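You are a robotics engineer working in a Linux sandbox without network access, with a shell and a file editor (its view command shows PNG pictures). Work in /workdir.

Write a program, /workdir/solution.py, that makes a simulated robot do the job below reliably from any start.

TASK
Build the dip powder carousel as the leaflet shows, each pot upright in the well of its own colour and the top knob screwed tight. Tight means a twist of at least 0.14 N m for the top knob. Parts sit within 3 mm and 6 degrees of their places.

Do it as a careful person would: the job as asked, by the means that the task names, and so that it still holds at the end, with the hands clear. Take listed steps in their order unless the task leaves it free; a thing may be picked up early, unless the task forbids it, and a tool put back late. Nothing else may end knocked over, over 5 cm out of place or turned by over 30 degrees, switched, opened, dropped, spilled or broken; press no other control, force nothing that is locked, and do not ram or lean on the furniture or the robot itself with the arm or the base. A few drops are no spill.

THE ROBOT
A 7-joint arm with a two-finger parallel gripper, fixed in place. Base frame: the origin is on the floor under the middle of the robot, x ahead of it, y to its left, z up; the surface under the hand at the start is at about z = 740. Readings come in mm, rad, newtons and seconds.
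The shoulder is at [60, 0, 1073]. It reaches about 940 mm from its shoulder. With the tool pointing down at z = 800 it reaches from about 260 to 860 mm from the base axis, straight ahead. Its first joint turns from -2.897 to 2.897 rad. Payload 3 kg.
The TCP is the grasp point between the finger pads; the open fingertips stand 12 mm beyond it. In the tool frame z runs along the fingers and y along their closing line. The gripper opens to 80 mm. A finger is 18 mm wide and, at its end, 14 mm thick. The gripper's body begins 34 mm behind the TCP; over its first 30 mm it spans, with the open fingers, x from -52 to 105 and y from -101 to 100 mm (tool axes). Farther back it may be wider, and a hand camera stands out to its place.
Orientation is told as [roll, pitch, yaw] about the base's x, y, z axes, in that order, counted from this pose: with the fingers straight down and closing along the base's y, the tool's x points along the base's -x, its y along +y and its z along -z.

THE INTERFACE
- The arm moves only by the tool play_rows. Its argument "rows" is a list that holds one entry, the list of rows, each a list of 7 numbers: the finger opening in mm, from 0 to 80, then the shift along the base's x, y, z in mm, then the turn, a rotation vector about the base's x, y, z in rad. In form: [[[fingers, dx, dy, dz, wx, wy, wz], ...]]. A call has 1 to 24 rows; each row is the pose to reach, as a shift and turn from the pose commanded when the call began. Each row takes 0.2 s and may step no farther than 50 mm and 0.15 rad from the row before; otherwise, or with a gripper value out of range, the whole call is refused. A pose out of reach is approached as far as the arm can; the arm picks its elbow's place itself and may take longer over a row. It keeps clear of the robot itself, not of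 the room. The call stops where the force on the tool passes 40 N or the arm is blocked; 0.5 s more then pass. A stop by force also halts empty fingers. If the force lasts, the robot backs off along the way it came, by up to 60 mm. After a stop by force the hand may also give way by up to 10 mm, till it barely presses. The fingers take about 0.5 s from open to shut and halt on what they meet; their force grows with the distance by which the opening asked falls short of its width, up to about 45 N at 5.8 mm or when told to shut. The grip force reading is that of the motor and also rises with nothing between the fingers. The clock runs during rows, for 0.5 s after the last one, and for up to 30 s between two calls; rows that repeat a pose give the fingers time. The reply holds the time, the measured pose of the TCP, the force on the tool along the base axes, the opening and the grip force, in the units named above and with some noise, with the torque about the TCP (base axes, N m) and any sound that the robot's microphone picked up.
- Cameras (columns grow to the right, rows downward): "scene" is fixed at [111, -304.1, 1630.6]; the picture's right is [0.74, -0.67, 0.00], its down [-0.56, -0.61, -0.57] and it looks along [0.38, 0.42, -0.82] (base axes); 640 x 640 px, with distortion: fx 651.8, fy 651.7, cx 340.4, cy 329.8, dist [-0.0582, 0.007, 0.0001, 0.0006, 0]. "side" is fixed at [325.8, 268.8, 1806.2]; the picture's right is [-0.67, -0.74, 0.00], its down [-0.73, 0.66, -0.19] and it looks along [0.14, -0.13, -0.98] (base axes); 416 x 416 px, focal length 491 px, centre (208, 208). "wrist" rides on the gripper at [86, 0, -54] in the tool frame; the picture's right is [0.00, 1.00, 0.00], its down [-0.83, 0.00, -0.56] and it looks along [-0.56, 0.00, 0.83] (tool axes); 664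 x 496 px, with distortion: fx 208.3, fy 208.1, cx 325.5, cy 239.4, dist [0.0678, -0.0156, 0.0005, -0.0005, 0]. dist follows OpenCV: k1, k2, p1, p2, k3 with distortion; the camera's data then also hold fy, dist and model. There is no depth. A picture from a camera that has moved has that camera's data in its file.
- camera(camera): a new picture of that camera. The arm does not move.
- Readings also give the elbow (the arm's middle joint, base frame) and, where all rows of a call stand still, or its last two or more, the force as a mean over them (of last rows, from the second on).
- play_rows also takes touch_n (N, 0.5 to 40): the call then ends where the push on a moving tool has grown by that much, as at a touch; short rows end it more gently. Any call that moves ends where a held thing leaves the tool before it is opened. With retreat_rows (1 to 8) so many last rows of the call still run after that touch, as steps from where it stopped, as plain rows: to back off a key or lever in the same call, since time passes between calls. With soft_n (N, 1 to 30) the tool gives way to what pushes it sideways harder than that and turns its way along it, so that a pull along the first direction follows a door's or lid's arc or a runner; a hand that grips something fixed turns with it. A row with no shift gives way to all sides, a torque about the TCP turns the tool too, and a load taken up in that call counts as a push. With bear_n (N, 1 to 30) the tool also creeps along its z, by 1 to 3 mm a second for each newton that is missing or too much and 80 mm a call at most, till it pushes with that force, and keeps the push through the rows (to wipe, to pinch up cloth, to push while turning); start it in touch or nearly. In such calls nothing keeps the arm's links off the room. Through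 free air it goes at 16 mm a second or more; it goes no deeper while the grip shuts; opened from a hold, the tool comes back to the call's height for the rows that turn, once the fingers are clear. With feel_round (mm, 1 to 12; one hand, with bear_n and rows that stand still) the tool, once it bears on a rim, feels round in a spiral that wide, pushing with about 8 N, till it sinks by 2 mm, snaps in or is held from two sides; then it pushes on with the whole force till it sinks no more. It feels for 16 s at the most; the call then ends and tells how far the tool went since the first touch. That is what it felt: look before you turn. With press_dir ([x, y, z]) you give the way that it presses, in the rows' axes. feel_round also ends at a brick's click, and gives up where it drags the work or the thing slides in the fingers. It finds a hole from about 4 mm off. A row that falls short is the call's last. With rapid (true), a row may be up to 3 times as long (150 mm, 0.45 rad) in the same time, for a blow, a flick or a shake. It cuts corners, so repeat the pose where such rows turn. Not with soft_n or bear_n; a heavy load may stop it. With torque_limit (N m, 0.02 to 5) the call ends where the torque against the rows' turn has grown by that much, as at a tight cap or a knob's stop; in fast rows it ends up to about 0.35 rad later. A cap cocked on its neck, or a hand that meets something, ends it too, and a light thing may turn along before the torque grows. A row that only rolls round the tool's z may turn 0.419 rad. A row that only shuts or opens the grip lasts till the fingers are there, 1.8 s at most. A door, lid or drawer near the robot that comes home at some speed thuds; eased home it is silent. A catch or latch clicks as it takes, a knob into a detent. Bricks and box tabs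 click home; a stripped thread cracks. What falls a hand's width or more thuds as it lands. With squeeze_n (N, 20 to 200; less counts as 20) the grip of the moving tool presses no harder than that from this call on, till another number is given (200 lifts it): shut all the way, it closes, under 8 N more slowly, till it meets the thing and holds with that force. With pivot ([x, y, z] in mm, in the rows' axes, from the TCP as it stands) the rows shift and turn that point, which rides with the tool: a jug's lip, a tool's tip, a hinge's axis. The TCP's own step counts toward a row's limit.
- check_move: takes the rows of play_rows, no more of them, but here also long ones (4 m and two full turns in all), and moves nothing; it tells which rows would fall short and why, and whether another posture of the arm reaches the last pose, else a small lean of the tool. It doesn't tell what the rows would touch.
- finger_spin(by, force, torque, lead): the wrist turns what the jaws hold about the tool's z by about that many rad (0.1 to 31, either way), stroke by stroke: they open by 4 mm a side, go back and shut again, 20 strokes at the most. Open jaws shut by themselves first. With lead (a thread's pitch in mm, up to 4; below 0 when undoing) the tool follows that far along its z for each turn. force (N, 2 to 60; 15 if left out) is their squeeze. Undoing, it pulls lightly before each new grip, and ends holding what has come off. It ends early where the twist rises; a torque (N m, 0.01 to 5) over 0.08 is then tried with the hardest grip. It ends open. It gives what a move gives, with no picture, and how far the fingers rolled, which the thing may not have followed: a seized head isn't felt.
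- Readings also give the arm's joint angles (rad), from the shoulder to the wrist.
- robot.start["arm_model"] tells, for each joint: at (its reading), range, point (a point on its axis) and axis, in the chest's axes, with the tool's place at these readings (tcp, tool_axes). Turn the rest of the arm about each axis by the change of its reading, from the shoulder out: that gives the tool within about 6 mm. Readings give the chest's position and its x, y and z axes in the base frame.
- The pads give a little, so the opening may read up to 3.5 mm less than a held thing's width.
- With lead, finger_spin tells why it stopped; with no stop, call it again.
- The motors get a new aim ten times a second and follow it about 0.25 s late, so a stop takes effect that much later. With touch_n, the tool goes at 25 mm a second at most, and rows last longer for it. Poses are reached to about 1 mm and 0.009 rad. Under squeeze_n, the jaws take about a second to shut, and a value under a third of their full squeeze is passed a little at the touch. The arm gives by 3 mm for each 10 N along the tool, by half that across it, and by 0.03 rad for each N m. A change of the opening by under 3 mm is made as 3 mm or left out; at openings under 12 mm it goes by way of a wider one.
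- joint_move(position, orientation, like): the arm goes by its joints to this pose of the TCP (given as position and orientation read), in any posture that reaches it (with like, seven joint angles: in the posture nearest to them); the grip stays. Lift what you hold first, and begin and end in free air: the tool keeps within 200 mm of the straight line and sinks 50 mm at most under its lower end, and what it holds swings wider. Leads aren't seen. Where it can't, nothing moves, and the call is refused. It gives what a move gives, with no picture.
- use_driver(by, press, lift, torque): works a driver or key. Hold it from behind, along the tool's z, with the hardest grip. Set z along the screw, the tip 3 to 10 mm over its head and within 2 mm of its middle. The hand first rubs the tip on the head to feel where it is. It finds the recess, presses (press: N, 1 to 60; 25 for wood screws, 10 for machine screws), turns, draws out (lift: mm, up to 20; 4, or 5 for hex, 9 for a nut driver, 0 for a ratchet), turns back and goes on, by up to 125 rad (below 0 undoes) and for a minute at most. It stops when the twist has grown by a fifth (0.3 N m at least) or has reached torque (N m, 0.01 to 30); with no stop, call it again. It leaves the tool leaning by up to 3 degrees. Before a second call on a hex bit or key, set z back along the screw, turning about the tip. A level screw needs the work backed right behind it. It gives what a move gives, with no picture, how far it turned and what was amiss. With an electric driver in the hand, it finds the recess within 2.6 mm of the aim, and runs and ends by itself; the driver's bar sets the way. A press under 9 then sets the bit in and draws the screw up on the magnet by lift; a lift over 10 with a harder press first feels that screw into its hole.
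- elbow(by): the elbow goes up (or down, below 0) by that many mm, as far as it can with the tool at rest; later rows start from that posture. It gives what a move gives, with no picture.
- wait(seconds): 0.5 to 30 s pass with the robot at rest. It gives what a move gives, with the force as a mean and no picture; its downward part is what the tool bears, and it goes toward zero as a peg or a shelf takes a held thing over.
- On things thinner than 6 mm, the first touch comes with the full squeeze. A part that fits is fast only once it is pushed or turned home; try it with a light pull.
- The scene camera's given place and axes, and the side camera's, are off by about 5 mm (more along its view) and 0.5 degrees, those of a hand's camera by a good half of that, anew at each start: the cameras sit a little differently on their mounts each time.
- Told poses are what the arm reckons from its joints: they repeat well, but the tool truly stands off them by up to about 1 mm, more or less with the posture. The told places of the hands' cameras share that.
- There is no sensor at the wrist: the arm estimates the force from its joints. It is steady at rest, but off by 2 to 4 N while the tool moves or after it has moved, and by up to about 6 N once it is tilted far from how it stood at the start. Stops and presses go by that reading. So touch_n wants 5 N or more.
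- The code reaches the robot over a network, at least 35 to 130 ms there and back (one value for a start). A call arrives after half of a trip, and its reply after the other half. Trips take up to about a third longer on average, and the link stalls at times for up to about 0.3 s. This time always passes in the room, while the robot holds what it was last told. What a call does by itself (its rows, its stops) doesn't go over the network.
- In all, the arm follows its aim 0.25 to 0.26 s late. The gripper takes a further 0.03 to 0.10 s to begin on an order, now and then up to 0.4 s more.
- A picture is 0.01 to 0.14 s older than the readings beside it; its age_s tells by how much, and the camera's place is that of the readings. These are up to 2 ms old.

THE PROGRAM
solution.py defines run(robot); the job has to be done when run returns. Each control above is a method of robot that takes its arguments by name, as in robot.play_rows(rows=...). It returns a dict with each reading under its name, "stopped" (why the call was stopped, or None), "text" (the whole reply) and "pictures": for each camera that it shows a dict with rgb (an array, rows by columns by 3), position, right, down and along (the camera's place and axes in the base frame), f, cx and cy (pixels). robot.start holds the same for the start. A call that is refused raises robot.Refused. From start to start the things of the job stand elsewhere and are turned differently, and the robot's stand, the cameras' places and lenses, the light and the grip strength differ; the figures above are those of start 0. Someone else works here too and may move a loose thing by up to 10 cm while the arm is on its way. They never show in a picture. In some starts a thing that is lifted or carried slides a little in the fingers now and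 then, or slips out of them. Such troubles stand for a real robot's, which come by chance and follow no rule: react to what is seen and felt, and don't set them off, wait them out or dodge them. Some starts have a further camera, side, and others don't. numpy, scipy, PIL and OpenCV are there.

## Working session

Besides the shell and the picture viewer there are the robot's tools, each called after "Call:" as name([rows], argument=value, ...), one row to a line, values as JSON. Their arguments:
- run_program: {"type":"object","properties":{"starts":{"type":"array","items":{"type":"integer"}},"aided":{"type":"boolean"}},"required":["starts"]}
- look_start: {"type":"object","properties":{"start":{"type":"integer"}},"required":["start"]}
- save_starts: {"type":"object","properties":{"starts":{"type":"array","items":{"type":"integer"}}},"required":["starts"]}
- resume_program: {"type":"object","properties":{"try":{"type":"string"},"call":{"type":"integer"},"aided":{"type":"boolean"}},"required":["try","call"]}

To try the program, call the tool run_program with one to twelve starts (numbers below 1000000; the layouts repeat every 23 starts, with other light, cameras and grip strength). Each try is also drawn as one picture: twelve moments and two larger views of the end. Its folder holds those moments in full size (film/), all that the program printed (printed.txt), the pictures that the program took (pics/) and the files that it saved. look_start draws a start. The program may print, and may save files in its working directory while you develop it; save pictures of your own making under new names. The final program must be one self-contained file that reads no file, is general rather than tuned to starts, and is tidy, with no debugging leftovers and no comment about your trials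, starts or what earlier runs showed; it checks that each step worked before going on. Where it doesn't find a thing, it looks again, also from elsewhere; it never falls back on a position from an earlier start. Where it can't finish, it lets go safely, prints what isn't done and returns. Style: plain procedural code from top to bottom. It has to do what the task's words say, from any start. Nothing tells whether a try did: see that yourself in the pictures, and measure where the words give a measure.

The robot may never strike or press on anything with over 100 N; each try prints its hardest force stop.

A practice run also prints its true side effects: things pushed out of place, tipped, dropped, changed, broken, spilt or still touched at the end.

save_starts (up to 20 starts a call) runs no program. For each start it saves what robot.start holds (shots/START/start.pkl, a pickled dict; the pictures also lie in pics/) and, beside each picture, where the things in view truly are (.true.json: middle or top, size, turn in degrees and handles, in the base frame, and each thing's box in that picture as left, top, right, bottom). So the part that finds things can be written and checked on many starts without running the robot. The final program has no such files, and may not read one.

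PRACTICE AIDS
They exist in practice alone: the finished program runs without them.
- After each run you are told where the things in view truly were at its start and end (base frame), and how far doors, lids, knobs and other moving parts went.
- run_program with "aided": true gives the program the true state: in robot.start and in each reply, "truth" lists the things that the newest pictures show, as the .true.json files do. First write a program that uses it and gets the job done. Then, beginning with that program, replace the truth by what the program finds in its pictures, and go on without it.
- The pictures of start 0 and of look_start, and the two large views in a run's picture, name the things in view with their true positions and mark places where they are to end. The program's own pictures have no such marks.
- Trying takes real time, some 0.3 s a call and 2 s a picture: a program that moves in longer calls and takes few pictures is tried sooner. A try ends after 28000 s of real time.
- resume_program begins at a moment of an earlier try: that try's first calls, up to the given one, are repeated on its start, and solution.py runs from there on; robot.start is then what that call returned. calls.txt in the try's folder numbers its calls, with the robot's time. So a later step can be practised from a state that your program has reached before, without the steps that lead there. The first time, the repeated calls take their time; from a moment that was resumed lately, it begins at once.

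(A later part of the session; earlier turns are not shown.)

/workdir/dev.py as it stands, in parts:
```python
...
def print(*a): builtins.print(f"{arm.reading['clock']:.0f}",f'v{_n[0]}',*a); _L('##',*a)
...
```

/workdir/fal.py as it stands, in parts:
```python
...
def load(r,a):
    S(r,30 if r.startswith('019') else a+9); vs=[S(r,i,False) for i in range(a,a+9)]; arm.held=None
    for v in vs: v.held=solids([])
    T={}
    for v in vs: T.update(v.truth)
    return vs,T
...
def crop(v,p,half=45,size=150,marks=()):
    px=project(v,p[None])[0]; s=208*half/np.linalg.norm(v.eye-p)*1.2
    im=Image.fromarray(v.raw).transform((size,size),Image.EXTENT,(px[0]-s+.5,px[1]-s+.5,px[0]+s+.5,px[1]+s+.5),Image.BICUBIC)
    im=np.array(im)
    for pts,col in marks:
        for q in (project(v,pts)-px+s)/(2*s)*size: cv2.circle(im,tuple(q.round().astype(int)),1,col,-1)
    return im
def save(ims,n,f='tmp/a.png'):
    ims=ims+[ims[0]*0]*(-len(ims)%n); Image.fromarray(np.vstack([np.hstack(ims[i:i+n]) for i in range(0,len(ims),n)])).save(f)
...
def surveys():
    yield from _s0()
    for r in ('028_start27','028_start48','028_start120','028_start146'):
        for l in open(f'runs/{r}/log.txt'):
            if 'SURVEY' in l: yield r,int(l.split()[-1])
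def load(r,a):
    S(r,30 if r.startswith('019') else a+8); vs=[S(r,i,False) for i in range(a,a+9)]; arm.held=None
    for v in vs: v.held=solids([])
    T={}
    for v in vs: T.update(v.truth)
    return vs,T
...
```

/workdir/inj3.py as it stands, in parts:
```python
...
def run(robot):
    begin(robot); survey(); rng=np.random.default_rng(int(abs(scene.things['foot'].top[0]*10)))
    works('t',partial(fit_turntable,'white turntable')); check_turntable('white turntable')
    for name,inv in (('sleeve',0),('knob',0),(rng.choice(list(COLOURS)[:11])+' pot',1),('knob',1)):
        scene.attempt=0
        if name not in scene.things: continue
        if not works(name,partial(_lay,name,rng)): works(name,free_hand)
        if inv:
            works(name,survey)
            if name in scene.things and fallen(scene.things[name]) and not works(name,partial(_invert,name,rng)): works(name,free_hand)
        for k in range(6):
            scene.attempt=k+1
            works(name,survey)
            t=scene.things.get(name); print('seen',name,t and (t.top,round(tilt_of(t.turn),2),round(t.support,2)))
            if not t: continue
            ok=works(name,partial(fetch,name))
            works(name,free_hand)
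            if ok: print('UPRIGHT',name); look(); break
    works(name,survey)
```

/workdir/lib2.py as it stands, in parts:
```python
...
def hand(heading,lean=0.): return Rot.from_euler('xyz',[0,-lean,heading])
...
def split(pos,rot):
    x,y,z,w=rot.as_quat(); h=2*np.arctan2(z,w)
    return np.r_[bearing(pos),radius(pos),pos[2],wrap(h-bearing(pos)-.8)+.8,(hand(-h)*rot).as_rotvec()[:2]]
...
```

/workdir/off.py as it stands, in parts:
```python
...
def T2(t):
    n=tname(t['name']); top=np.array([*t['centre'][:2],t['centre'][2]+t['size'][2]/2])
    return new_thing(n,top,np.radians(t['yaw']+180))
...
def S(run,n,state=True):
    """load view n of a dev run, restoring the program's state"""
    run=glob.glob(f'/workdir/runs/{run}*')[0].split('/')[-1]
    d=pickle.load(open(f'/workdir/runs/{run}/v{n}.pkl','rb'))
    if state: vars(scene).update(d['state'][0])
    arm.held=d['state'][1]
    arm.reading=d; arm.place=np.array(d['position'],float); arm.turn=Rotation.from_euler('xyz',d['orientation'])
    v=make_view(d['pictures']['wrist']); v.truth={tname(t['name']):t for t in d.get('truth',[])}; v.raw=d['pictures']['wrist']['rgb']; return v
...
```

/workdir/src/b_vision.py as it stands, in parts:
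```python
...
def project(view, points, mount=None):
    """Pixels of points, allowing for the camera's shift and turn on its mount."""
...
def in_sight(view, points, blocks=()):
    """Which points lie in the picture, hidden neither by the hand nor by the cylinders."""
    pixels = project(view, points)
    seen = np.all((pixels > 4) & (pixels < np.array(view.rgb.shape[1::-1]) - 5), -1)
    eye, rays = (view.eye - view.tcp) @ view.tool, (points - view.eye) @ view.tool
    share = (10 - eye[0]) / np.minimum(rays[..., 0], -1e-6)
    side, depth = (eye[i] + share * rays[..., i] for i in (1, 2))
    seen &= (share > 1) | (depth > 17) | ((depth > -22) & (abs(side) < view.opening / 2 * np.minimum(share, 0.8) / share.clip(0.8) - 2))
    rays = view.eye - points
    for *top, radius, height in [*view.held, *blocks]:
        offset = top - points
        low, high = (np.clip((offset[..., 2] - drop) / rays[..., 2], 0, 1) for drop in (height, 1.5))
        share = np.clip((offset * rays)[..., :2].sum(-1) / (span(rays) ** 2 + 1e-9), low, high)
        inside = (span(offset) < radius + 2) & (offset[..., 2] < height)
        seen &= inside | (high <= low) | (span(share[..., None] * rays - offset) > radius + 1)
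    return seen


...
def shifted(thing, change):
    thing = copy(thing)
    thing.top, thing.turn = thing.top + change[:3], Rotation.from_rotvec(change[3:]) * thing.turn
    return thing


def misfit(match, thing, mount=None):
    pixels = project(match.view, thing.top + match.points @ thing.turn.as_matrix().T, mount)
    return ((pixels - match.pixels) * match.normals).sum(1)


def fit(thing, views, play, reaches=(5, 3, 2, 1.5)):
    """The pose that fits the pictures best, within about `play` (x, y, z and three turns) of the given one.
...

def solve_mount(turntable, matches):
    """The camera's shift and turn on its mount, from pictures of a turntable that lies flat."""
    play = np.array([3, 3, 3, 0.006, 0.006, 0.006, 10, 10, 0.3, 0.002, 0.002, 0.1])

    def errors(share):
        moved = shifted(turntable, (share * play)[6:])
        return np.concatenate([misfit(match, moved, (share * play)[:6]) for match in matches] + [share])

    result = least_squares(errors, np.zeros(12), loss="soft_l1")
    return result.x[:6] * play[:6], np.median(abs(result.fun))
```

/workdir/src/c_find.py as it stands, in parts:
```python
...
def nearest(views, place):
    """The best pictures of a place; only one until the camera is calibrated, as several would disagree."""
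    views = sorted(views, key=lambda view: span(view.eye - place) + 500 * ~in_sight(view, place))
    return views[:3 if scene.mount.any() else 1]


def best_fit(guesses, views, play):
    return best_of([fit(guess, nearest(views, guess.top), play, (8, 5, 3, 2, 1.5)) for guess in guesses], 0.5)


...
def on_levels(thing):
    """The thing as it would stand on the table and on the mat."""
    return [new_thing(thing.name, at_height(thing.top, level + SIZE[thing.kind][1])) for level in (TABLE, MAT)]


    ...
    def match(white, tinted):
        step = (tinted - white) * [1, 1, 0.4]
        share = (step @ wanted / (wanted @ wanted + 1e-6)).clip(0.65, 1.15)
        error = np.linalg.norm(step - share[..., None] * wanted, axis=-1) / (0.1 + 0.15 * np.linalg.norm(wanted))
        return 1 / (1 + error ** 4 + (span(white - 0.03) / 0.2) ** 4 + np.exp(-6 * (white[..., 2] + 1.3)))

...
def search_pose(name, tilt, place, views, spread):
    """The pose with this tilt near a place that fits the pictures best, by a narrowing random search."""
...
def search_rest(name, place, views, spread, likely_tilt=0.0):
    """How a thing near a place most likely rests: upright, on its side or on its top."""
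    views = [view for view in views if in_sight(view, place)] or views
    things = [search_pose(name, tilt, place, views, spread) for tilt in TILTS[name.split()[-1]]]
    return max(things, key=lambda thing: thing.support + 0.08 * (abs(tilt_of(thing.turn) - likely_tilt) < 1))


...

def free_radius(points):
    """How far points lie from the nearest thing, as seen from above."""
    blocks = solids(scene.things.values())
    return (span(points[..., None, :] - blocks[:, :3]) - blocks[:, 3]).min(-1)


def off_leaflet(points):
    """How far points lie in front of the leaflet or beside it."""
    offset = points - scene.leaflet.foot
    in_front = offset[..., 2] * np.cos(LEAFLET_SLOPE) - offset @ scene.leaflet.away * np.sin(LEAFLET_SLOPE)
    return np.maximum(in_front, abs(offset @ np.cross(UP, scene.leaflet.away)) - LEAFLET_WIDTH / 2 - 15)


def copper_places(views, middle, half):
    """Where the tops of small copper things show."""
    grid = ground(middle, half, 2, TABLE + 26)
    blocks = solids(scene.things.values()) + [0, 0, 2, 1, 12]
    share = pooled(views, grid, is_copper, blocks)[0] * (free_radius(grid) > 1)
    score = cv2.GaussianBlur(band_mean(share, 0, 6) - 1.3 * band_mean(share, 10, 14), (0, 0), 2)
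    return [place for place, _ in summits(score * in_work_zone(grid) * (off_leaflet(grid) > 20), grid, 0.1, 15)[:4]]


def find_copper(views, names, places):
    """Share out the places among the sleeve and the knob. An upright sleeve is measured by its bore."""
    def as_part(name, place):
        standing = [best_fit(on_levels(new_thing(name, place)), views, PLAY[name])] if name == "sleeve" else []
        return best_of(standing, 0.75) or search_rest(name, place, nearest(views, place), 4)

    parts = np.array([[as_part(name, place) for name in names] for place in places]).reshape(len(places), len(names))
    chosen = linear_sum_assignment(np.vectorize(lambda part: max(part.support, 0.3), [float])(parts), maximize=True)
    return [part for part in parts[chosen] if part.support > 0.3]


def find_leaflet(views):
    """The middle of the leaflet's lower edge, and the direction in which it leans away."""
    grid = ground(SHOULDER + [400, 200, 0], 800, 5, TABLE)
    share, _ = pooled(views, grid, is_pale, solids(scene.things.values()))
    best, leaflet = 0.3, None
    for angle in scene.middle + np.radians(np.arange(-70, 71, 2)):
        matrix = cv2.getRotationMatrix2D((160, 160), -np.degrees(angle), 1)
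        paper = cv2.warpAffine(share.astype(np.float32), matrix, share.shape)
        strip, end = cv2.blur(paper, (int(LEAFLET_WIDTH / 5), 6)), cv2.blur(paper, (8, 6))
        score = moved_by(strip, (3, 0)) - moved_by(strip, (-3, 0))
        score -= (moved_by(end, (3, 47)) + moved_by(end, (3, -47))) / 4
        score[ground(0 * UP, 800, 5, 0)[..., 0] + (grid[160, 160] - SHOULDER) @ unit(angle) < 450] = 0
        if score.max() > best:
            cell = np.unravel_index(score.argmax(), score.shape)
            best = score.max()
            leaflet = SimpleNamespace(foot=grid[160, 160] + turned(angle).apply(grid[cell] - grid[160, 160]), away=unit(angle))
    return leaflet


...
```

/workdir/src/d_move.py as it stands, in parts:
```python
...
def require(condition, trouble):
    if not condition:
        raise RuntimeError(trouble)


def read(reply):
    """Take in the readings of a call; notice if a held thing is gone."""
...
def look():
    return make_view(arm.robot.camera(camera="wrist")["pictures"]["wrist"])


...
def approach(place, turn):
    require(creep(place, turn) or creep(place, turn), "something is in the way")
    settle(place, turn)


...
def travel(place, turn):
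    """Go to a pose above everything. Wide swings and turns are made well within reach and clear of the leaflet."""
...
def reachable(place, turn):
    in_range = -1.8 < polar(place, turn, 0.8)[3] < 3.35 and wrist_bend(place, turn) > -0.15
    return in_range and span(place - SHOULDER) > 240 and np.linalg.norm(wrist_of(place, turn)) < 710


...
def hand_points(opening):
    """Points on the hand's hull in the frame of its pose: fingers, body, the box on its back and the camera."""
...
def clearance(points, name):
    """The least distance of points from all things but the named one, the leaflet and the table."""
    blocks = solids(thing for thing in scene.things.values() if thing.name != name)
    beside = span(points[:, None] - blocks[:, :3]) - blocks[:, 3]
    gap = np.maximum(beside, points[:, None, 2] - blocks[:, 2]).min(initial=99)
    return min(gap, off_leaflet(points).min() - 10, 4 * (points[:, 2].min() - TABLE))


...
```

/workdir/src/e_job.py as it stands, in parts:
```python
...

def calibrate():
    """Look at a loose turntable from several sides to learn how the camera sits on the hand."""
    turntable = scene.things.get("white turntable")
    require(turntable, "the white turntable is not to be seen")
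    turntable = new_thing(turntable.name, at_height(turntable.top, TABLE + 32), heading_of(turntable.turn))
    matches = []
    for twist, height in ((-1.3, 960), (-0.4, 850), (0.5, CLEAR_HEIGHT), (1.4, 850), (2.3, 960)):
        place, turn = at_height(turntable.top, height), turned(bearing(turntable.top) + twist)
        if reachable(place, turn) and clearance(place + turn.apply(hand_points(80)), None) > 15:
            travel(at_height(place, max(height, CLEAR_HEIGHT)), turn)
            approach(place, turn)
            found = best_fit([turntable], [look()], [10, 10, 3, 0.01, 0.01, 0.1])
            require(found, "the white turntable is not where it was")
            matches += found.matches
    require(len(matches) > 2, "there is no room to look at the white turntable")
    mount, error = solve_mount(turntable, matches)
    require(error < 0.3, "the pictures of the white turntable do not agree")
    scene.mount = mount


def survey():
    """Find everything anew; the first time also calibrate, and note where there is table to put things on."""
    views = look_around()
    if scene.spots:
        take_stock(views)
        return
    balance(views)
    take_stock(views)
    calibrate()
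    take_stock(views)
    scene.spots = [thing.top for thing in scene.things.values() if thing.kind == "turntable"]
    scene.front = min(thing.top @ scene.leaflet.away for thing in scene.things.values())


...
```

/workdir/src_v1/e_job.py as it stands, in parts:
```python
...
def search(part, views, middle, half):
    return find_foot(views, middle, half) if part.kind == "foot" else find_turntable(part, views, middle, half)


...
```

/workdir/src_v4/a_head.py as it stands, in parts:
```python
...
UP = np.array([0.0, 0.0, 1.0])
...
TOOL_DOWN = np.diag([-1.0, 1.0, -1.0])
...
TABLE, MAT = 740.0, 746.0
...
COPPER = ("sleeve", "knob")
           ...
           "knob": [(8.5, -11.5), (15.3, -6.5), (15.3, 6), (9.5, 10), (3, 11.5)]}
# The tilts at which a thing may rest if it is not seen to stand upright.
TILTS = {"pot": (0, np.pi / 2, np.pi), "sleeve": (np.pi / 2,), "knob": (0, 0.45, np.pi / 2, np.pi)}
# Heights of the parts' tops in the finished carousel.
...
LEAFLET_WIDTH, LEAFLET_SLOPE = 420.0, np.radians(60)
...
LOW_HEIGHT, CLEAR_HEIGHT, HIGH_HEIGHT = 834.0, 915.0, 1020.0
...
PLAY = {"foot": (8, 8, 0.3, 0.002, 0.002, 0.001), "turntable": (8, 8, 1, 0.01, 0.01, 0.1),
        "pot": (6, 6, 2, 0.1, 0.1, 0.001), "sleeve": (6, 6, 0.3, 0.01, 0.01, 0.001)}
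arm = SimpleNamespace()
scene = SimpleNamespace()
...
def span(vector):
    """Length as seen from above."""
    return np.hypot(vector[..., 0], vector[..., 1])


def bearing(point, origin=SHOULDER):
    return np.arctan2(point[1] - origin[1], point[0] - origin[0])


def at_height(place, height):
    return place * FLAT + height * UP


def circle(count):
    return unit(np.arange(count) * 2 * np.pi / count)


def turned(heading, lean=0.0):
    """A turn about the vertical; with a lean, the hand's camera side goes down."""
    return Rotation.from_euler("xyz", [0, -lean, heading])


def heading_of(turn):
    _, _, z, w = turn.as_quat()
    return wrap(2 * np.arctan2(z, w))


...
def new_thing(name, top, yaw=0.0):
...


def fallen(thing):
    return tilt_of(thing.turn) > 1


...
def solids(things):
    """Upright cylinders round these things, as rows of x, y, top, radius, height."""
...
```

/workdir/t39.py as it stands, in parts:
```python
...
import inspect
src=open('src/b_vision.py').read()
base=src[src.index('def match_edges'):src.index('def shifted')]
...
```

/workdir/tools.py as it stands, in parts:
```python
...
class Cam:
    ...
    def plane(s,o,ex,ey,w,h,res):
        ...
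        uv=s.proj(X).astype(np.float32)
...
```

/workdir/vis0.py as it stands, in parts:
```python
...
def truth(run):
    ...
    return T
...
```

```bash
cd /workdir && cat > t44.py <<'E'
exec(open('fal.py').read())
import sys
def solve(turntable, matches, w):
    play = np.array([3, 3, 3, 0.006, 0.006, 0.006, 10, 10, 0.3, 0.002, 0.002, 0.1])
    def errors(share):
        moved = shifted(turntable, (share * play)[6:])
        return np.concatenate([misfit(match, moved, (share * play)[:6])/(1+span(match.view.tcp-turntable.top)/w) for match in matches] + [share])
    result = least_squares(errors, np.zeros(12), loss="soft_l1")
    return result.x[:6] * play[:6], np.median(abs(result.fun))
def job(r):
    S(r,10); tt=scene.things['white turntable']; scene.mount=np.zeros(6)
    tt=new_thing(tt.name, at_height(tt.top, TABLE + 32), heading_of(tt.turn))
    vs=[S(r,n,False) for n in range(1,15)]; T={}
    for v in vs: T.update(v.truth); v.held=solids([])
    cal=[v for v in vs[9:] if span(v.tcp-tt.top)<5]
    F=[best_fit([tt],[v],[10,10,3,.01,.01,.1]) for v in cal]
    G=[best_fit([tt],[v],[10,10,3,.01,.01,.1]) for v in vs[:9]]
    A=[f.matches[0] for f in F if f]; B=[f.matches[0] for f in G if f and f.support>.7]
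    things=[T2(t) for k,t in T.items() if 'pot' in k and t['tilt']<2]
    out=f'{r:14s} nB {len(B)} '
    # close looks for accuracy
    import re
    C=[]
    L=open(f'runs/{r}/log.txt').read().split('\n')
    st=dict(vars(scene))
    for i,l in enumerate(L):
        m=re.search(r'   (\w+ pot) err',l)
        if m and ' look ' in L[i-1] and len(C)<8:
            n=int(L[i-1].split()[2]); v=S(r,n,False); 
            if m.group(1) in v.truth and v.truth[m.group(1)]['tilt']<2: C.append((v,T2(v.truth[m.group(1)])))
    for tag,M,w in (('old',A,1e9),('w100',A+B,100),('w300',A+B,300)):
        scene.mount,e=solve(tt,M,w)
        sup=[fit(t,nearest(vs[:9],t.top),PLAY['pot']).support for t in things]
        d=[turned(-heading_of(Rotation.from_matrix(v.tool@TOOL_DOWN))).apply(fit(t,[v],PLAY['pot']).top-t.top) for v,t in C]
        out+=f"| {tag} rz {scene.mount[5]*1e3:5.1f} e {e:.2f} sup {np.min(sup):.2f} {np.mean(sup):.2f} {np.mean(d,0).round(1) if d else ''}"
    return out
R=[r[5:] for r in sorted(glob.glob('runs/02[0179]_*')+glob.glob('runs/028_*')+glob.glob('runs/030_*')) if os.path.exists(r+'/v15.pkl')]
from multiprocessing import Pool
with Pool(2) as P:
    for l in P.imap(job,R): print(l)
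E
time python t44.py
```

```text
020_start2     nB 5 | old rz  -2.7 e 0.14 sup 0.91 0.96 [ 2.2  0.4 -0.2]| w100 rz  -1.3 e 0.11 sup 0.91 0.96 [ 2.3  0.6 -0.2]| w300 rz  -1.5 e 0.13 sup 0.91 0.96 [ 2.3  0.6 -0.2]
020_start8     nB 4 | old rz  -1.8 e 0.19 sup 0.92 0.96 [1.5 0.6 0.1]| w100 rz  -1.3 e 0.15 sup 0.92 0.96 [1.5 0.5 0.1]| w300 rz  -1.2 e 0.18 sup 0.92 0.96 [1.5 0.5 0.1]
021_start10    nB 6 | old rz  -3.4 e 0.18 sup 0.81 0.91 [ 1.2  0.6 -0.3]| w100 rz   0.9 e 0.15 sup 0.95 0.98 [ 1.2  0.6 -0.3]| w300 rz   1.0 e 0.19 sup 0.95 0.98 [ 1.2  0.6 -0.3]
021_start11    nB 3 | old rz   0.0 e 0.13 sup 0.89 0.94 [ 1.9  0.4 -0. ]| w100 rz  -2.7 e 0.12 sup 0.89 0.95 [ 2.   0.5 -0. ]| w300 rz  -2.8 e 0.13 sup 0.89 0.96 [2.1 0.7 0. ]
021_start3     nB 5 | old rz  -0.0 e 0.14 sup 0.91 0.97 [ 0.9 -0.6  0.3]| w100 rz  -2.1 e 0.12 sup 0.93 0.97 [ 0.9 -0.7  0.3]| w300 rz  -1.7 e 0.15 sup 0.93 0.97 [ 0.9 -0.7  0.3]
021_start4     nB 3 | old rz  -0.6 e 0.13 sup 0.86 0.93 [ 0.5 -0.6 -0.4]| w100 rz  -3.7 e 0.12 sup 0.95 0.98 [ 0.6 -0.6 -0.4]| w300 rz  -4.3 e 0.14 sup 0.96 0.99 [ 0.6 -0.5 -0.3]
021_start5     nB 3 | old rz   2.8 e 0.19 sup 0.89 0.96 [ 1.1  1.1 -0.2]| w100 rz   2.1 e 0.16 sup 0.89 0.96 [ 1.1  1.2 -0.2]| w300 rz   1.9 e 0.19 sup 0.90 0.96 [ 1.1  1.3 -0.1]
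021_start9     nB 4 | old rz   2.2 e 0.14 sup 0.89 0.96 [1.4 0.4 0.3]| w100 rz  -0.3 e 0.10 sup 0.94 0.98 [1.4 0.6 0.3]| w300 rz  -0.9 e 0.13 sup 0.94 0.98 [1.4 0.8 0.4]
027_start23    nB 3 | old rz   2.7 e 0.13 sup 0.96 0.99 [ 1.1  0.3 -0.4]| w100 rz   5.3 e 0.11 sup 0.93 0.97 [ 1.1  0.3 -0.4]| w300 rz   4.6 e 0.13 sup 0.96 0.98 [ 1.2  0.4 -0.5]
027_start27    nB 3 | old rz  -1.9 e 0.22 sup 0.91 0.96 [ 1.2 -0.1 -0.1]| w100 rz  -0.7 e 0.17 sup 0.91 0.97 [ 1.3 -0.1 -0.1]| w300 rz  -0.8 e 0.21 sup 0.91 0.97 [ 1.3 -0.1 -0. ]
027_start33    nB 3 | old rz  -0.5 e 0.26 sup 0.59 0.77 [ 1.8  0.4 -0.2]| w100 rz   5.1 e 0.21 sup 0.85 0.93 [ 1.7  0.4 -0.1]| w300 rz   5.2 e 0.26 sup 0.84 0.93 [ 1.7  0.5 -0. ]
027_start9     nB 4 | old rz   0.7 e 0.11 sup 0.91 0.97 [1.6 0.9 0.1]| w100 rz  -0.6 e 0.09 sup 0.94 0.97 [1.6 1.  0.1]| w300 rz  -0.9 e 0.11 sup 0.95 0.98 [1.7 1.  0.1]
028_start120   nB 3 | old rz   0.1 e 0.10 sup 0.83 0.88 [ 0.1  0.6 -0.1]| w100 rz  -4.0 e 0.10 sup 0.94 0.96 [ 0.1  0.4 -0.2]| w300 rz  -4.3 e 0.11 sup 0.94 0.96 [ 0.1  0.4 -0.1]
028_start146   nB 4 | old rz  -0.9 e 0.20 sup 0.91 0.95 [ 1.  -0.7 -0.3]| w100 rz   0.9 e 0.14 sup 0.91 0.95 [ 0.9 -0.8 -0.3]| w300 rz   1.0 e 0.18 sup 0.91 0.95 [ 0.9 -0.8 -0.2]
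028_start27    nB 3 | old rz  -0.2 e 0.21 sup 0.91 0.97 [ 0.7 -0.4 -0.1]| w100 rz   0.0 e 0.17 sup 0.91 0.97 [ 0.8 -0.3 -0.1]| w300 rz  -0.3 e 0.22 sup 0.91 0.97 [ 0.9 -0.3 -0. ]
028_start48    nB 4 | old rz  -1.0 e 0.13 sup 0.94 0.98 [ 0.7 -0.1 -0.3]| w100 rz  -2.0 e 0.11 sup 0.94 0.98 [ 0.7 -0.1 -0.3]| w300 rz  -2.2 e 0.14 sup 0.94 0.98 [ 0.7 -0.  -0.2]
028_start74    nB 3 | old rz   1.9 e 0.17 sup 0.91 0.95 [ 1.5  0.5 -0.1]| w100 rz   0.1 e 0.13 sup 0.96 0.98 [ 1.5  0.5 -0.1]| w300 rz   0.1 e 0.16 sup 0.96 0.98 [ 1.5  0.5 -0.2]
029_start27    nB 3 | old rz  -0.6 e 0.21 sup 0.91 0.97 [ 1.3 -0.1 -0.3]| w100 rz  -0.3 e 0.17 sup 0.91 0.97 [ 1.4 -0.  -0.2]| w300 rz  -0.5 e 0.22 sup 0.91 0.97 [ 1.4  0.1 -0.2]
029_start9     nB 4 | old rz   0.3 e 0.10 sup 0.93 0.97 [1.8 1.  0.2]| w100 rz  -1.1 e 0.08 sup 0.94 0.98 [1.8 0.9 0.2]| w300 rz  -1.3 e 0.10 sup 0.95 0.98 [1.8 0.9 0.3]
030_start120   nB 3 | old rz  -0.1 e 0.11 sup 0.79 0.89 [0.1 0.2 0.2]| w100 rz  -4.5 e 0.10 sup 0.95 0.97 [0.1 0.1 0.2]| w300 rz  -4.7 e 0.11 sup 0.95 0.97 [0.1 0.1 0.3]
030_start74    nB 3 | old rz   2.4 e 0.18 sup 0.89 0.94 [ 0.9  0.7 -0.3]| w100 rz   0.1 e 0.14 sup 0.93 0.97 [ 0.9  0.7 -0.3]| w300 rz  -0.1 e 0.17 sup 0.93 0.97 [ 0.9  0.7 -0.3]
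030_start99    nB 4 | old rz  -1.8 e 0.23 sup 0.51 0.60 [ 1.6  0.6 -0.6]| w100 rz -11.8 e 0.18 sup 0.66 0.84 [ 1.7  0.6 -0.7]| w300 rz -12.0 e 0.23 sup 0.67 0.84 [ 1.7  0.7 -0.7]
real	0m48.466s
user	1m34.122s
sys	0m1.223s
```

```bash
cd /workdir && python - <<'E'
p='src/b_vision.py'; s=open(p).read()
a=s.index('def solve_mount')
s=s[:a]+'''def solve_mount(turntable, matches):
    """The camera's shift and turn on its mount, from pictures of a turntable that lies flat; near ones count most."""
    play = np.array([3, 3, 3, 0.006, 0.006, 0.006, 10, 10, 0.3, 0.002, 0.002, 0.1])
    weights = [1 / (1 + span(match.view.tcp - turntable.top) / 150) for match in matches]

    def errors(share):
        mount, change = np.split(share * play, 2)
        moved = shifted(turntable, change)
        return np.concatenate([weight * misfit(match, moved, mount) for match, weight in zip(matches, weights)] + [share])

    result = least_squares(errors, np.zeros(12), loss="soft_l1")
    return result.x[:6] * play[:6], np.median(abs(result.fun))
'''
open(p,'w').write(s)
p='src/e_job.py'; s=open(p).read()
a=s.index('def calibrate'); b=s.index('def survey')
s=s[:a]+'''def calibrate(far_views):
    """Look at a loose turntable from several sides to learn how the camera sits on the hand."""
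    turntable = scene.things.get("white turntable")
    require(turntable, "the white turntable is not to be seen")
    turntable = new_thing(turntable.name, at_height(turntable.top, TABLE + 32), heading_of(turntable.turn))
    views = []
    for twist, height in ((-1.3, 960), (-0.4, 850), (0.5, CLEAR_HEIGHT), (1.4, 850), (2.3, 960)):
        place, turn = at_height(turntable.top, height), turned(bearing(turntable.top) + twist)
        if reachable(place, turn) and clearance(place + turn.apply(hand_points(80)), None) > 15:
            travel(at_height(place, max(height, CLEAR_HEIGHT)), turn)
            approach(place, turn)
            views.append(look())
    require(len(views) > 2, "there is no room to look at the white turntable")
    found = [best_fit([turntable], [view], [10, 10, 3, 0.01, 0.01, 0.1]) for view in views + far_views]
    require(all(found[:len(views)]), "the white turntable is not where it was")
    mount, error = solve_mount(turntable, [each.matches[0] for each in found if each])
    require(error < 0.4, "the pictures of the white turntable do not agree")
    scene.mount = mount


'''+s[b:]
s=s.replace("    calibrate()\n","    calibrate(views)\n")
open(p,'w').write(s)
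E
cat > t45.py <<'E'
exec(open('fal.py').read())
def recal(r):
    S(r,10); tt=scene.things['white turntable']; scene.mount=np.zeros(6)
    tt=new_thing(tt.name, at_height(tt.top, TABLE + 32), heading_of(tt.turn))
    vs=[S(r,n,False) for n in range(1,15)]; T={}
    for v in vs: T.update(v.truth); v.held=solids([])
    F=[best_fit([tt],[v],[10,10,3,.01,.01,.1]) for v in vs[:9]+[v for v in vs[9:] if span(v.tcp-tt.top)<5]]
    scene.mount,e=solve_mount(tt,[f.matches[0] for f in F if f]); return vs[:9],T
if __name__=='__main__':
  for r in ('030_start99','027_start33'):
    vs,T=recal(r); print(scene.mount)
    for i,v in enumerate(vs):
        d=[]
        for k,t in T.items():
            if 'pot' in k and span(v.eye-t['centre'])<330:
                t=T2(t); f=fit(t,[v],[6,6,.2,.01,.01,.01])
                if f.sought>25: d.append([*(project(v,f.top[None])-project(v,t.top[None]))[0],f.support])
        if d: print(i+1,len(d),np.mean(d,0),np.std(d,0))
E
python t45.py; python - <<'E'
import pickle
for n in range(1,10):
    d=pickle.load(open(f'/workdir/runs/030_start99/v{n}.pkl','rb')); p=d['pictures']['wrist']; print(n,p.get('age_s'),d['position'],d['orientation'],p['position'],p['along'])
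E
```

```text
[-2.14  1.53 -0.77 -0.    0.   -0.01]
2 4 [ 0.4  -0.75  1.  ] [0.04 0.59 0.01]
3 12 [ 0.55 -0.51  0.83] [0.28 0.33 0.13]
4 12 [-0.03 -0.11  0.86] [0.24 0.4  0.07]
5 4 [ 0.35 -0.28  0.8 ] [0.31 0.31 0.03]
6 6 [ 0.37 -0.97  0.87] [0.5  0.85 0.11]
7 3 [ 1.02 -0.87  0.95] [0.28 0.05 0.06]
[ 1.6  -2.82 -4.63 -0.   -0.    0.01]
2 8 [0.9 0.1 1. ] [0.11 0.1  0.  ]
3 11 [0.17 0.4  0.98] [0.23 0.08 0.03]
4 11 [0.06 0.46 0.93] [0.1  0.1  0.07]
5 5 [0.44 0.89 0.84] [0.19 0.25 0.1 ]
6 6 [0.36 0.55 0.92] [0.24 0.35 0.06]
7 5 [0.76 0.17 0.99] [0.27 0.27 0.01]
8 2 [ 1.03 -0.01  1.  ] [0.08 0.04 0.  ]
1 0.028 [591.1, 48.4, 1020.1] [0.0, 0.201, 0.091] [ 517.3   41.6 1091.1] [ 0.3859  0.0344 -0.922 ]
2 0.027 [521.3, 266.0, 1020.0] [0.0, 0.195, 0.521] [ 456.8  228.4 1090.5] [ 0.3404  0.1939 -0.9201]
3 0.027 [364.8, 436.5, 1019.5] [0.002, 0.203, 0.965] [ 322.7  375.5 1090.7] [ 0.2193  0.3169 -0.9228]
4 0.026 [154.9, 524.7, 1020.3] [-0.002, 0.202, 1.389] [ 141.3  452.  1091.6] [ 0.0711  0.3784 -0.9229]
5 0.026 [153.9, 723.5, 1020.3] [-0.004, 0.052, 1.443] [ 143.1  640.6 1079.4] [ 0.0692  0.5136 -0.8552]
6 0.036 [350.8, 669.7, 1019.6] [0.007, 0.043, 1.164] [ 317.7  592.1 1078.2] [ 0.2038  0.4843 -0.8508]
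7 0.026 [524.5, 563.3, 1020.0] [-0.005, 0.058, 0.88] [ 470.8  499.2 1079.8] [ 0.3312  0.3932 -0.8577]
8 0.025 [661.3, 413.6, 1020.1] [0.0, 0.051, 0.604] [ 592.4  365.6 1079.4] [ 0.4295  0.2945 -0.8536]
9 0.025 [759.7, 209.4, 1020.0] [0.0, 0.044, 0.288] [ 679.2  185.  1078.6] [ 0.5046  0.1487 -0.8504]
```

```bash
cd /workdir && cat > t46.py <<'E'
exec(open('fal.py').read())
ims=[]
for a,p in ((43,[901.2, 446.1, 768.]),(70,[907.9, 463.6, 768.])):
    S('030_start74',a+8); vs=[S('030_start74',n,False) for n in range(a,a+9)]; p=np.array(p)
    print(scene.leaflet,off_leaflet(p))
    for v in nearest(vs,p): ims.append(crop(v,p,150,300,[(p+5*circle(8),(255,0,0))]))
save(ims,3)
E
python t46.py
```

```text
namespace(foot=array([545.42, 561.43, 740.  ]), away=array([0.84, 0.55, 0.  ])) 66.88808626906314
namespace(foot=array([545.42, 561.43, 740.  ]), away=array([0.84, 0.55, 0.  ])) 55.95051947703183
```

View /workdir/tmp/a.png

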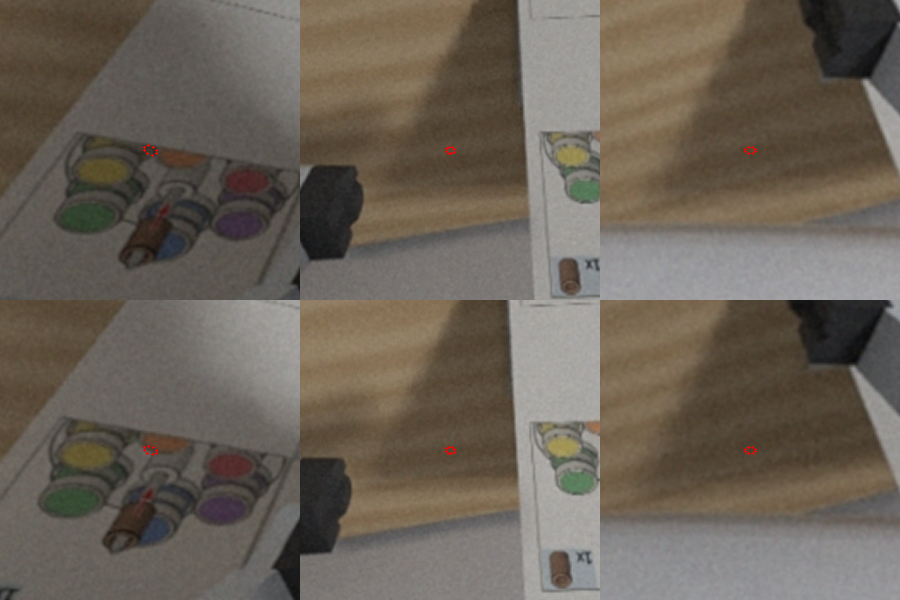

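```bash
cd /workdir && cat > sv.py <<'E'
# all recorded surveys, with a fresh calibration
__name__='x'
exec(open('t45.py').read())
import re
def all_surveys():
    out=[]
    for r in sorted(glob.glob('runs/02[01239]_*')+glob.glob('runs/02[78]_*')+glob.glob('runs/03*')):
        if not os.path.exists(r+'/v15.pkl') or not os.path.exists(r+'/log.txt'): continue
        L=open(r+'/log.txt').read().split('\n')
        for i,l in enumerate(L):
            if '> survey' in l or 'SURVEY' in l:
                ns=[int(x.split()[2]) for x in L[i+1:i+14] if ' look ' in x][:9]
                if len(ns)==9: out.append((r[5:],ns[0]))
    return out
_M={}
def mount_of(r):
    f=f'tmp/mount_{r}.npy'
    if not os.path.exists(f): recal(r); np.save(f,scene.mount)
    return np.load(f)
def survey_of(r,a):
    m=mount_of(r); S(r,15 if a==1 else a+8); scene.mount=m
    vs=[S(r,n,False) for n in range(a,a+9)]; T={}; arm.held=None
    for v in vs: T.update(v.truth); v.held=solids([])
    if a==1: scene.done={'foot'}
    return vs,T
def pmap(f,J):
    from multiprocessing import Pool
    with Pool(2) as P:
        for l in P.imap(f,J):
            if l: print(l,flush=True)
__name__='__main__'
E
cat > t47.py <<'E'
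exec(open('sv.py').read())
def job(x):
    vs,T=survey_of(*x)
    if 'sleeve' not in T or 'sleeve' in scene.done: return
    t=T['sleeve']; p=at_height(np.array(t['centre']),766)+[1,-1,0]
    for n in COPPER: scene.things.pop(n,None)
    b=max(fit(g,nearest(vs,p),PLAY['sleeve'],(8,5,3,2,1.5)).support for g in on_levels(new_thing('sleeve',p)))
    nv=[v for v in nearest(vs,p) if in_sight(v,p)]
    if not nv: return
    u,l=(search_pose('sleeve',k,p,nv,4).support for k in (0,np.pi/2))
    k=max(search_pose('knob',k,p,nv,4).support for k in TILTS['knob'])
    return f"{x[0]} {x[1]} tilt {t['tilt']} bore {b:.2f} up {u:.2f} lie {l:.2f} knob {k:.2f}"
J=all_surveys(); seen={}; K=[]
for r,a in J:
    seen[r]=seen.get(r,0)+1
    if seen[r]<=(5 if r[:3] in('022','030','023') else 1): K.append((r,a))
print(len(J),len(K)); [mount_of(r) for r in seen]
pmap(job,K)
E
time python t47.py | sort -k4,4n | awk '{printf "%s; ", $0} NR%2==0{print ""}'
```

```text
020_start2 1 tilt 0 bore 0.99 up 0.85 lie 0.57 knob 0.68; 020_start8 1 tilt 0 bore 1.00 up 0.80 lie 0.56 knob 0.65; 
021_start10 1 tilt 0 bore 0.98 up 0.88 lie 0.60 knob 0.70; 021_start11 1 tilt 0 bore 0.95 up 0.88 lie 0.51 knob 0.60; 
021_start3 1 tilt 0 bore 1.00 up 0.86 lie 0.60 knob 0.72; 021_start4 1 tilt 0 bore 0.95 up 0.92 lie 0.55 knob 0.68; 
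021_start5 1 tilt 0 bore 0.98 up 0.88 lie 0.53 knob 0.62; 021_start9 1 tilt 0 bore 0.95 up 0.94 lie 0.65 knob 0.75; 
022_start0 1 tilt 0 bore 0.97 up 0.88 lie 0.53 knob 0.61; 022_start1 1 tilt 0 bore 1.00 up 0.87 lie 0.61 knob 0.66; 
022_start10 1 tilt 0 bore 0.98 up 0.88 lie 0.61 knob 0.70; 022_start4 1 tilt 0 bore 0.92 up 0.92 lie 0.56 knob 0.67; 
022_start6 1 tilt 0 bore 0.96 up 0.86 lie 0.61 knob 0.67; 022_start7 1 tilt 0 bore 0.97 up 0.82 lie 0.55 knob 0.66; 
023_start0 1 tilt 0 bore 0.97 up 0.88 lie 0.54 knob 0.61; 023_start0 22 tilt 0 bore 0.79 up 0.78 lie 0.46 knob 0.50; 
023_start0 37 tilt 0 bore 0.95 up 0.88 lie 0.55 knob 0.61; 023_start0 52 tilt 0 bore 0.88 up 0.89 lie 0.50 knob 0.55; 
023_start10 1 tilt 0 bore 0.99 up 0.89 lie 0.60 knob 0.71; 023_start7 1 tilt 0 bore 1.00 up 0.81 lie 0.56 knob 0.62; 
023_start7 22 tilt 0 bore 0.98 up 0.84 lie 0.55 knob 0.63; 023_start7 37 tilt 0 bore 0.95 up 0.84 lie 0.56 knob 0.63; 
023_start7 48 tilt 0 bore 1.00 up 0.88 lie 0.57 knob 0.65; 023_start7 63 tilt 0 bore 0.86 up 0.86 lie 0.55 knob 0.59; 
023_start8 1 tilt 0 bore 1.00 up 0.85 lie 0.58 knob 0.67; 027_start23 1 tilt 0 bore 0.95 up 0.88 lie 0.56 knob 0.60; 
027_start27 1 tilt 0 bore 0.89 up 0.84 lie 0.57 knob 0.63; 027_start33 1 tilt 0 bore 1.00 up 0.87 lie 0.54 knob 0.61; 
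027_start9 1 tilt 0 bore 0.96 up 0.94 lie 0.67 knob 0.75; 028_start120 1 tilt 0 bore 0.85 up 0.87 lie 0.52 knob 0.59; 
028_start146 1 tilt 0 bore 0.97 up 0.81 lie 0.55 knob 0.65; 028_start27 1 tilt 0 bore 0.88 up 0.83 lie 0.55 knob 0.65; 
028_start48 1 tilt 0 bore 1.00 up 0.86 lie 0.57 knob 0.71; 028_start74 1 tilt 0 bore 1.00 up 0.87 lie 0.51 knob 0.62; 
029_start27 1 tilt 0 bore 0.88 up 0.84 lie 0.57 knob 0.64; 029_start9 1 tilt 0 bore 0.99 up 0.95 lie 0.67 knob 0.74; 
030_start120 1 tilt 0 bore 0.83 up 0.86 lie 0.51 knob 0.58; 030_start120 22 tilt 0 bore 1.00 up 0.90 lie 0.62 knob 0.72; 
030_start120 33 tilt 0 bore 1.00 up 0.83 lie 0.52 knob 0.59; 030_start120 47 tilt 0 bore 0.98 up 0.90 lie 0.56 knob 0.61; 
030_start120 62 tilt 0 bore 0.81 up 0.87 lie 0.50 knob 0.60; 030_start74 1 tilt 0 bore 0.96 up 0.88 lie 0.56 knob 0.63; 
030_start99 1 tilt 0 bore 1.00 up 0.85 lie 0.54 knob 0.60; 030_start99 20 tilt 0 bore 1.00 up 0.81 lie 0.53 knob 0.58; 
030_start99 31 tilt 0 bore 1.00 up 0.80 lie 0.56 knob 0.62; 030_start99 40 tilt 0 bore 1.00 up 0.85 lie 0.55 knob 0.60; 
030_start99 49 tilt 0 bore 1.00 up 0.82 lie 0.50 knob 0.57; 155 53; 
023_start10 23 tilt 90 bore 0.29 up 0.48 lie 0.77 knob 0.70; 023_start8 23 tilt 90 bore 0.53 up 0.53 lie 0.74 knob 0.71; 
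030_start74 23 tilt 90 bore 0.69 up 0.38 lie 0.78 knob 0.70; 030_start74 34 tilt 90 bore 0.58 up 0.43 lie 0.78 knob 0.71; 
030_start74 43 tilt 90 bore 0.64 up 0.35 lie 0.71 knob 0.66; 030_start74 52 tilt 90 bore 0.60 up 0.35 lie 0.78 knob 0.69; 
real	0m38.276s
user	0m58.969s
sys	0m1.916s
```

```bash
cd /workdir && python - <<'E'
p='src/a_head.py'; s=open(p).read()
s=s.replace('"sleeve": (np.pi / 2,)','"sleeve": (0, np.pi / 2)')
s=s.replace("# The tilts at which a thing may rest if it is not seen to stand upright.","# The tilts at which a small part may come to rest.")
open(p,'w').write(s)
p='src/c_find.py'; s=open(p).read()
a=s.index('def find_copper'); b=s.index('def find_leaflet')
s=s[:a]+'''def find_copper(views, names, places):
    """Share out the places among the sleeve and the knob. An upright sleeve is then measured by its bore."""
    parts = [[search_rest(name, place, nearest(views, place), 4) for name in names] for place in places]
    supports = np.reshape([[part.support for part in row] for row in parts], (len(places), len(names)))
    for row, column in zip(*linear_sum_assignment(np.maximum(supports, 0.3), maximize=True)):
        part = parts[row][column]
        if part.support > 0.3:
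            standing = part.name == "sleeve" and not fallen(part)
            yield standing and best_fit(on_levels(part), views, PLAY["sleeve"]) or part


'''+s[b:]
open(p,'w').write(s)
p='src/b_vision.py'; s=open(p).read()
s=s.replace('''    """Which points lie in the picture, hidden neither by the hand nor by the cylinders."""''','''    """Which points lie in the picture, hidden neither by the hand, nor by the leaflet, nor by the cylinders."""''')
s=s.replace('''    rays = view.eye - points
    for *top, radius, height in''','''    rays = view.eye - points
    if scene.leaflet:
        share = np.clip(-before_leaflet(points) / (before_leaflet(view.eye) - before_leaflet(points)), 0, 1)
        seen &= (share == 0) | (beside_leaflet(points + share[..., None] * rays) > 0)
    for *top, radius, height in''')
open(p,'w').write(s)
p='src/c_find.py'; s=open(p).read()
a=s.index('def off_leaflet'); b=s.index('def copper_places')
s=s[:a]+s[b:]
a=s.index('def free_radius'); b=s.index('def copper_places'); fr=s[a:b]
s=s[:a]+s[b:]
open(p,'w').write(s)
p='src/a_head.py'; s=open(p).read()
s=s.rstrip('\n')+'\n\n\n'+fr+'''def before_leaflet(points):
    """How far points lie in front of the leaflet's plane."""
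    return (points - scene.leaflet.foot) @ (np.cos(LEAFLET_SLOPE) * UP - np.sin(LEAFLET_SLOPE) * scene.leaflet.away)


def beside_leaflet(points):
    return abs((points - scene.leaflet.foot) @ np.cross(UP, scene.leaflet.away)) - LEAFLET_WIDTH / 2 - 15


def off_leaflet(points):
    return np.maximum(before_leaflet(points), beside_leaflet(points))
'''
open(p,'w').write(s)
E
grep -v " look " runs/030_start99/log.txt | cut -c1-190 | awk '$1>880 && $1<1190'
```

```text
882    white turntable err [-0.5 -1.5  0.3] tilt 0 0 yaw 0.0 sup 0.63
882 ## seen green pot (array([-39.4, 640.5, 740. ]), np.float64(3.14), np.float64(0.37))
927 ## green pot: it is not where it was
929 > survey
955    white turntable err [-1.4 -0.7 -0.3] tilt 0 0 yaw 0.4 sup 0.65
955 ## seen green pot (array([-37.4, 640.3, 740. ]), np.float64(3.14), np.float64(0.42))
1005    green pot err [-0.3 -0.1  0. ] tilt 180 180 yaw  sup 0.39
1005    grip twist -40 lean 0.4
1011 HELD green pot [-41.4 639.4 778.5] err [ 0.7 -0.1  0.4] tilt 180 w 38.5
1011    width 38.5 18.6
1011 ## green pot: it has to be stood up and gripped anew
1011 > set_aside
1011 > carry
1019 HELD green pot [236.5 301.7 834.3] err [-0.3 -0.4 -0.8] tilt 140 w 38.2
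1024 HELD green pot [584.1 120.4 834. ] err [-0.5 -0.1  0. ] tilt 102 w 38.2
1029 stop [584.3, 120.1, 788.1] [0.0, 1.9, -0.2] 38.2 17.3 stopped in row 4: the force on the tool changed by as much a []
1029 ## green pot: the spot to put it down is taken
1029 > survey
1034 stop [589.9, 48.7, 1019.9] [1.0, 2.2, -0.8] 79.8 0.1 None ['heard: thud']
1034 HELD green pot [ 589.9   48.7 1019.9] err [ 256.    35.6 -251.8] tilt 90 w 79.8
1034 ## green pot: it slipped out of the fingers
1034 ## seen green pot None
1034 > survey
1054    white turntable err [-0.4 -1.6 -0.3] tilt 0 0 yaw -0.2 sup 0.62
1054 ## seen green pot (array([838.1,  86.2, 760.3]), np.float64(1.57), np.float64(0.61))
1101    green pot err [ 0.1 -1.8  2. ] tilt 90 90 yaw  sup 0.39
1101    grip twist 89 lean 0.4
1108 HELD green pot [836.4 101.2 776.1] err [ 1.7 -0.2 -1.5] tilt 90 w 38.0
1108    width 38.0 15.7
1108 ## green pot: it has to be stood up and gripped anew
1108 > set_aside
1108 > carry
1115 HELD green pot [683.1 154.8 833.5] err [-0.6  0.2 -2.7] tilt 39 w 38.0
1119 HELD green pot [589.2 153.  834.5] err [-1.5 -0.  -3. ] tilt 12 w 38.0
1121 stop [589.5, 153.0, 800.7] [-0.3, 1.8, -0.9] 38.0 15.1 stopped in row 9: the force on the tool changed by as much a []
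1121 HELD green pot [589.5 153.  800.7] err [-1.8 -0.  -2.2] tilt 7 w 38.0
1122 stop [589.6, 152.7, 798.9] [-1.9, 2.6, 0.8] 38.0 15.3 stopped in row 3: the force on the tool changed by as much a []
1122 HELD green pot [589.6 152.7 798.9] err [-2.9  0.2 -1.4] tilt 0 w 38.0
1122 ## green pot: something is in the way
1122 > survey
1127 stop [552.1, -28.5, 1020.0] [1.3, 1.7, -0.8] 79.8 0.1 None ['heard: thud']
1127 HELD green pot [ 552.1  -28.5 1020. ] err [  20.5  180.9 -224.6] tilt 0 w 79.8
1127 ## green pot: it slipped out of the fingers
1127 ## seen green pot None
1127 > survey
1147    white turntable err [ 0.3 -1.2 -0.5] tilt 1 0 yaw -0.2 sup 0.69
1147 ## seen green pot (array([595.7, 141.6, 746. ]), np.float64(3.14), np.float64(0.27))
1180 ## green pot: it is not where it was
```

```bash
cd /workdir && grep -v " look " runs/030_start74/log.txt | cut -c1-190 | awk '$1>690 && $1<1040'; grep -v " look " runs/030_start120/log.txt | cut -c1-190 | awk '$1>310 && $1<345'
```

```text
702    green pot err [-0.9 -0.2  0.7] tilt 90 90 yaw  sup 0.64
702    grip twist 98 lean 0.4
711 HELD green pot [-38.1 688.9 775.2] err [-0.3  0.1 -0.9] tilt 90 w 38.4
711    width 38.4 8.4
711 > carry
712 stop [-38.2, 689.0, 834.5] [-0.6, 1.6, 0.4] 35.0 0.1 stopped in row 4: the held thing left the tool; the commande []
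712 HELD green pot [-38.2 689.  834.5] err [ 14.9  -1.  -72.2] tilt 90 w 35.0
712 ## green pot: it slipped out of the fingers
714 > survey
740    white turntable err [-0.1  0.6 -0. ] tilt 0 0 yaw 0.4 sup 1.0
740 ## seen green pot (array([-64.7, 681.8, 760. ]), np.float64(1.57), np.float64(0.72))
782    green pot err [-0.1  0.5  1.4] tilt 90 90 yaw  sup 0.63
782    grip twist -81 lean 0.4
790 HELD green pot [-52.4 686.9 775.7] err [-0.2 -0.1 -1.4] tilt 90 w 38.4
790    width 38.4 7.6
790 ## green pot: it has to be stood up and gripped anew
790 > set_aside
790 > carry
791 stop [-52.7, 686.3, 835.0] [-0.3, 0.5, 1.7] 35.8 0.0 stopped in row 5: the held thing left the tool; the commande []
791 HELD green pot [-52.7 686.3 835. ] err [-14.9 -10.4 -71.7] tilt 90 w 35.8
791 ## green pot: it slipped out of the fingers
791 > survey
819    white turntable err [-0.   0.4 -0.1] tilt 0 0 yaw 0.3 sup 0.99
819 ## seen green pot (array([-77.2, 670.7, 760.9]), np.float64(1.57), np.float64(0.69))
857    green pot err [-0.3  0.7  2.2] tilt 90 90 yaw  sup 0.58
857    grip twist -86 lean 0.4
865 HELD green pot [-64.2 670.4 777.3] err [ 1.3  0.2 -2.2] tilt 90 w 38.4
865    width 38.4 8.0
865 ## green pot: it has to be stood up and gripped anew
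865 > set_aside
865 > carry
866 stop [-63.9, 670.5, 834.0] [-2.1, -0.5, 0.5] 35.8 0.0 stopped in row 4: the held thing left the tool; the commande []
866 HELD green pot [-63.9 670.5 834. ] err [-56.   -0.7 -72.9] tilt 176 w 35.8
866 ## green pot: it slipped out of the fingers
866 > survey
893    white turntable err [ 0.1  0.7 -0. ] tilt 0 0 yaw 0.4 sup 1.0
893 ## seen green pot (array([-112.6,  657.1,  742.3]), np.float64(3.14), np.float64(0.33))
934    green pot err [0.3 0.6 0.2] tilt 180 180 yaw  sup 0.53
934    grip twist -30 lean 0.4
940 HELD green pot [-117.3  658.1  779.5] err [-1.2  0.3 -0.2] tilt 180 w 38.6
940    width 38.6 9.6
940 ## green pot: it has to be stood up and gripped anew
940 > set_aside
940 > carry
947 HELD green pot [314.2 577.  834.3] err [-1.  -0.2  0.9] tilt 143 w 38.6
952 HELD green pot [501.3 195.5 834.5] err [-0.5 -0.4  1.3] tilt 106 w 38.6
964 stop [503.7, 133.6, 757.8] [-1.3, 1.0, 1.5] 38.4 9.0 stopped in row 19: the force on the tool changed by as much  []
964 HELD green pot [503.7 133.6 757.8] err [-0.6  0.3  4.2] tilt 90 w 38.4
964 > release 56
968 > survey
989    white turntable err [-0.2  0.7 -0. ] tilt 0 0 yaw 0.4 sup 0.99
989 ## seen green pot (array([475.7, 132.3, 760. ]), np.float64(1.57), np.float64(0.86))
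1028    green pot err [ 0.2 -0.   0.3] tilt 90 90 yaw  sup 0.85
1028    grip twist -18 lean 0
1037 HELD green pot [488.8 134.2 775.3] err [-0.1 -0.  -0.1] tilt 90 w 38.1
1037    width 38.1 9.0
1037 ## green pot: it has to be stood up and gripped anew
1037 > set_aside
1037 > carry
328    grip twist -10 lean 0
334    width 28.8 35.9
334 > carry
338 ## knob: the arm fell short
338 > set_aside
338 > carry
```

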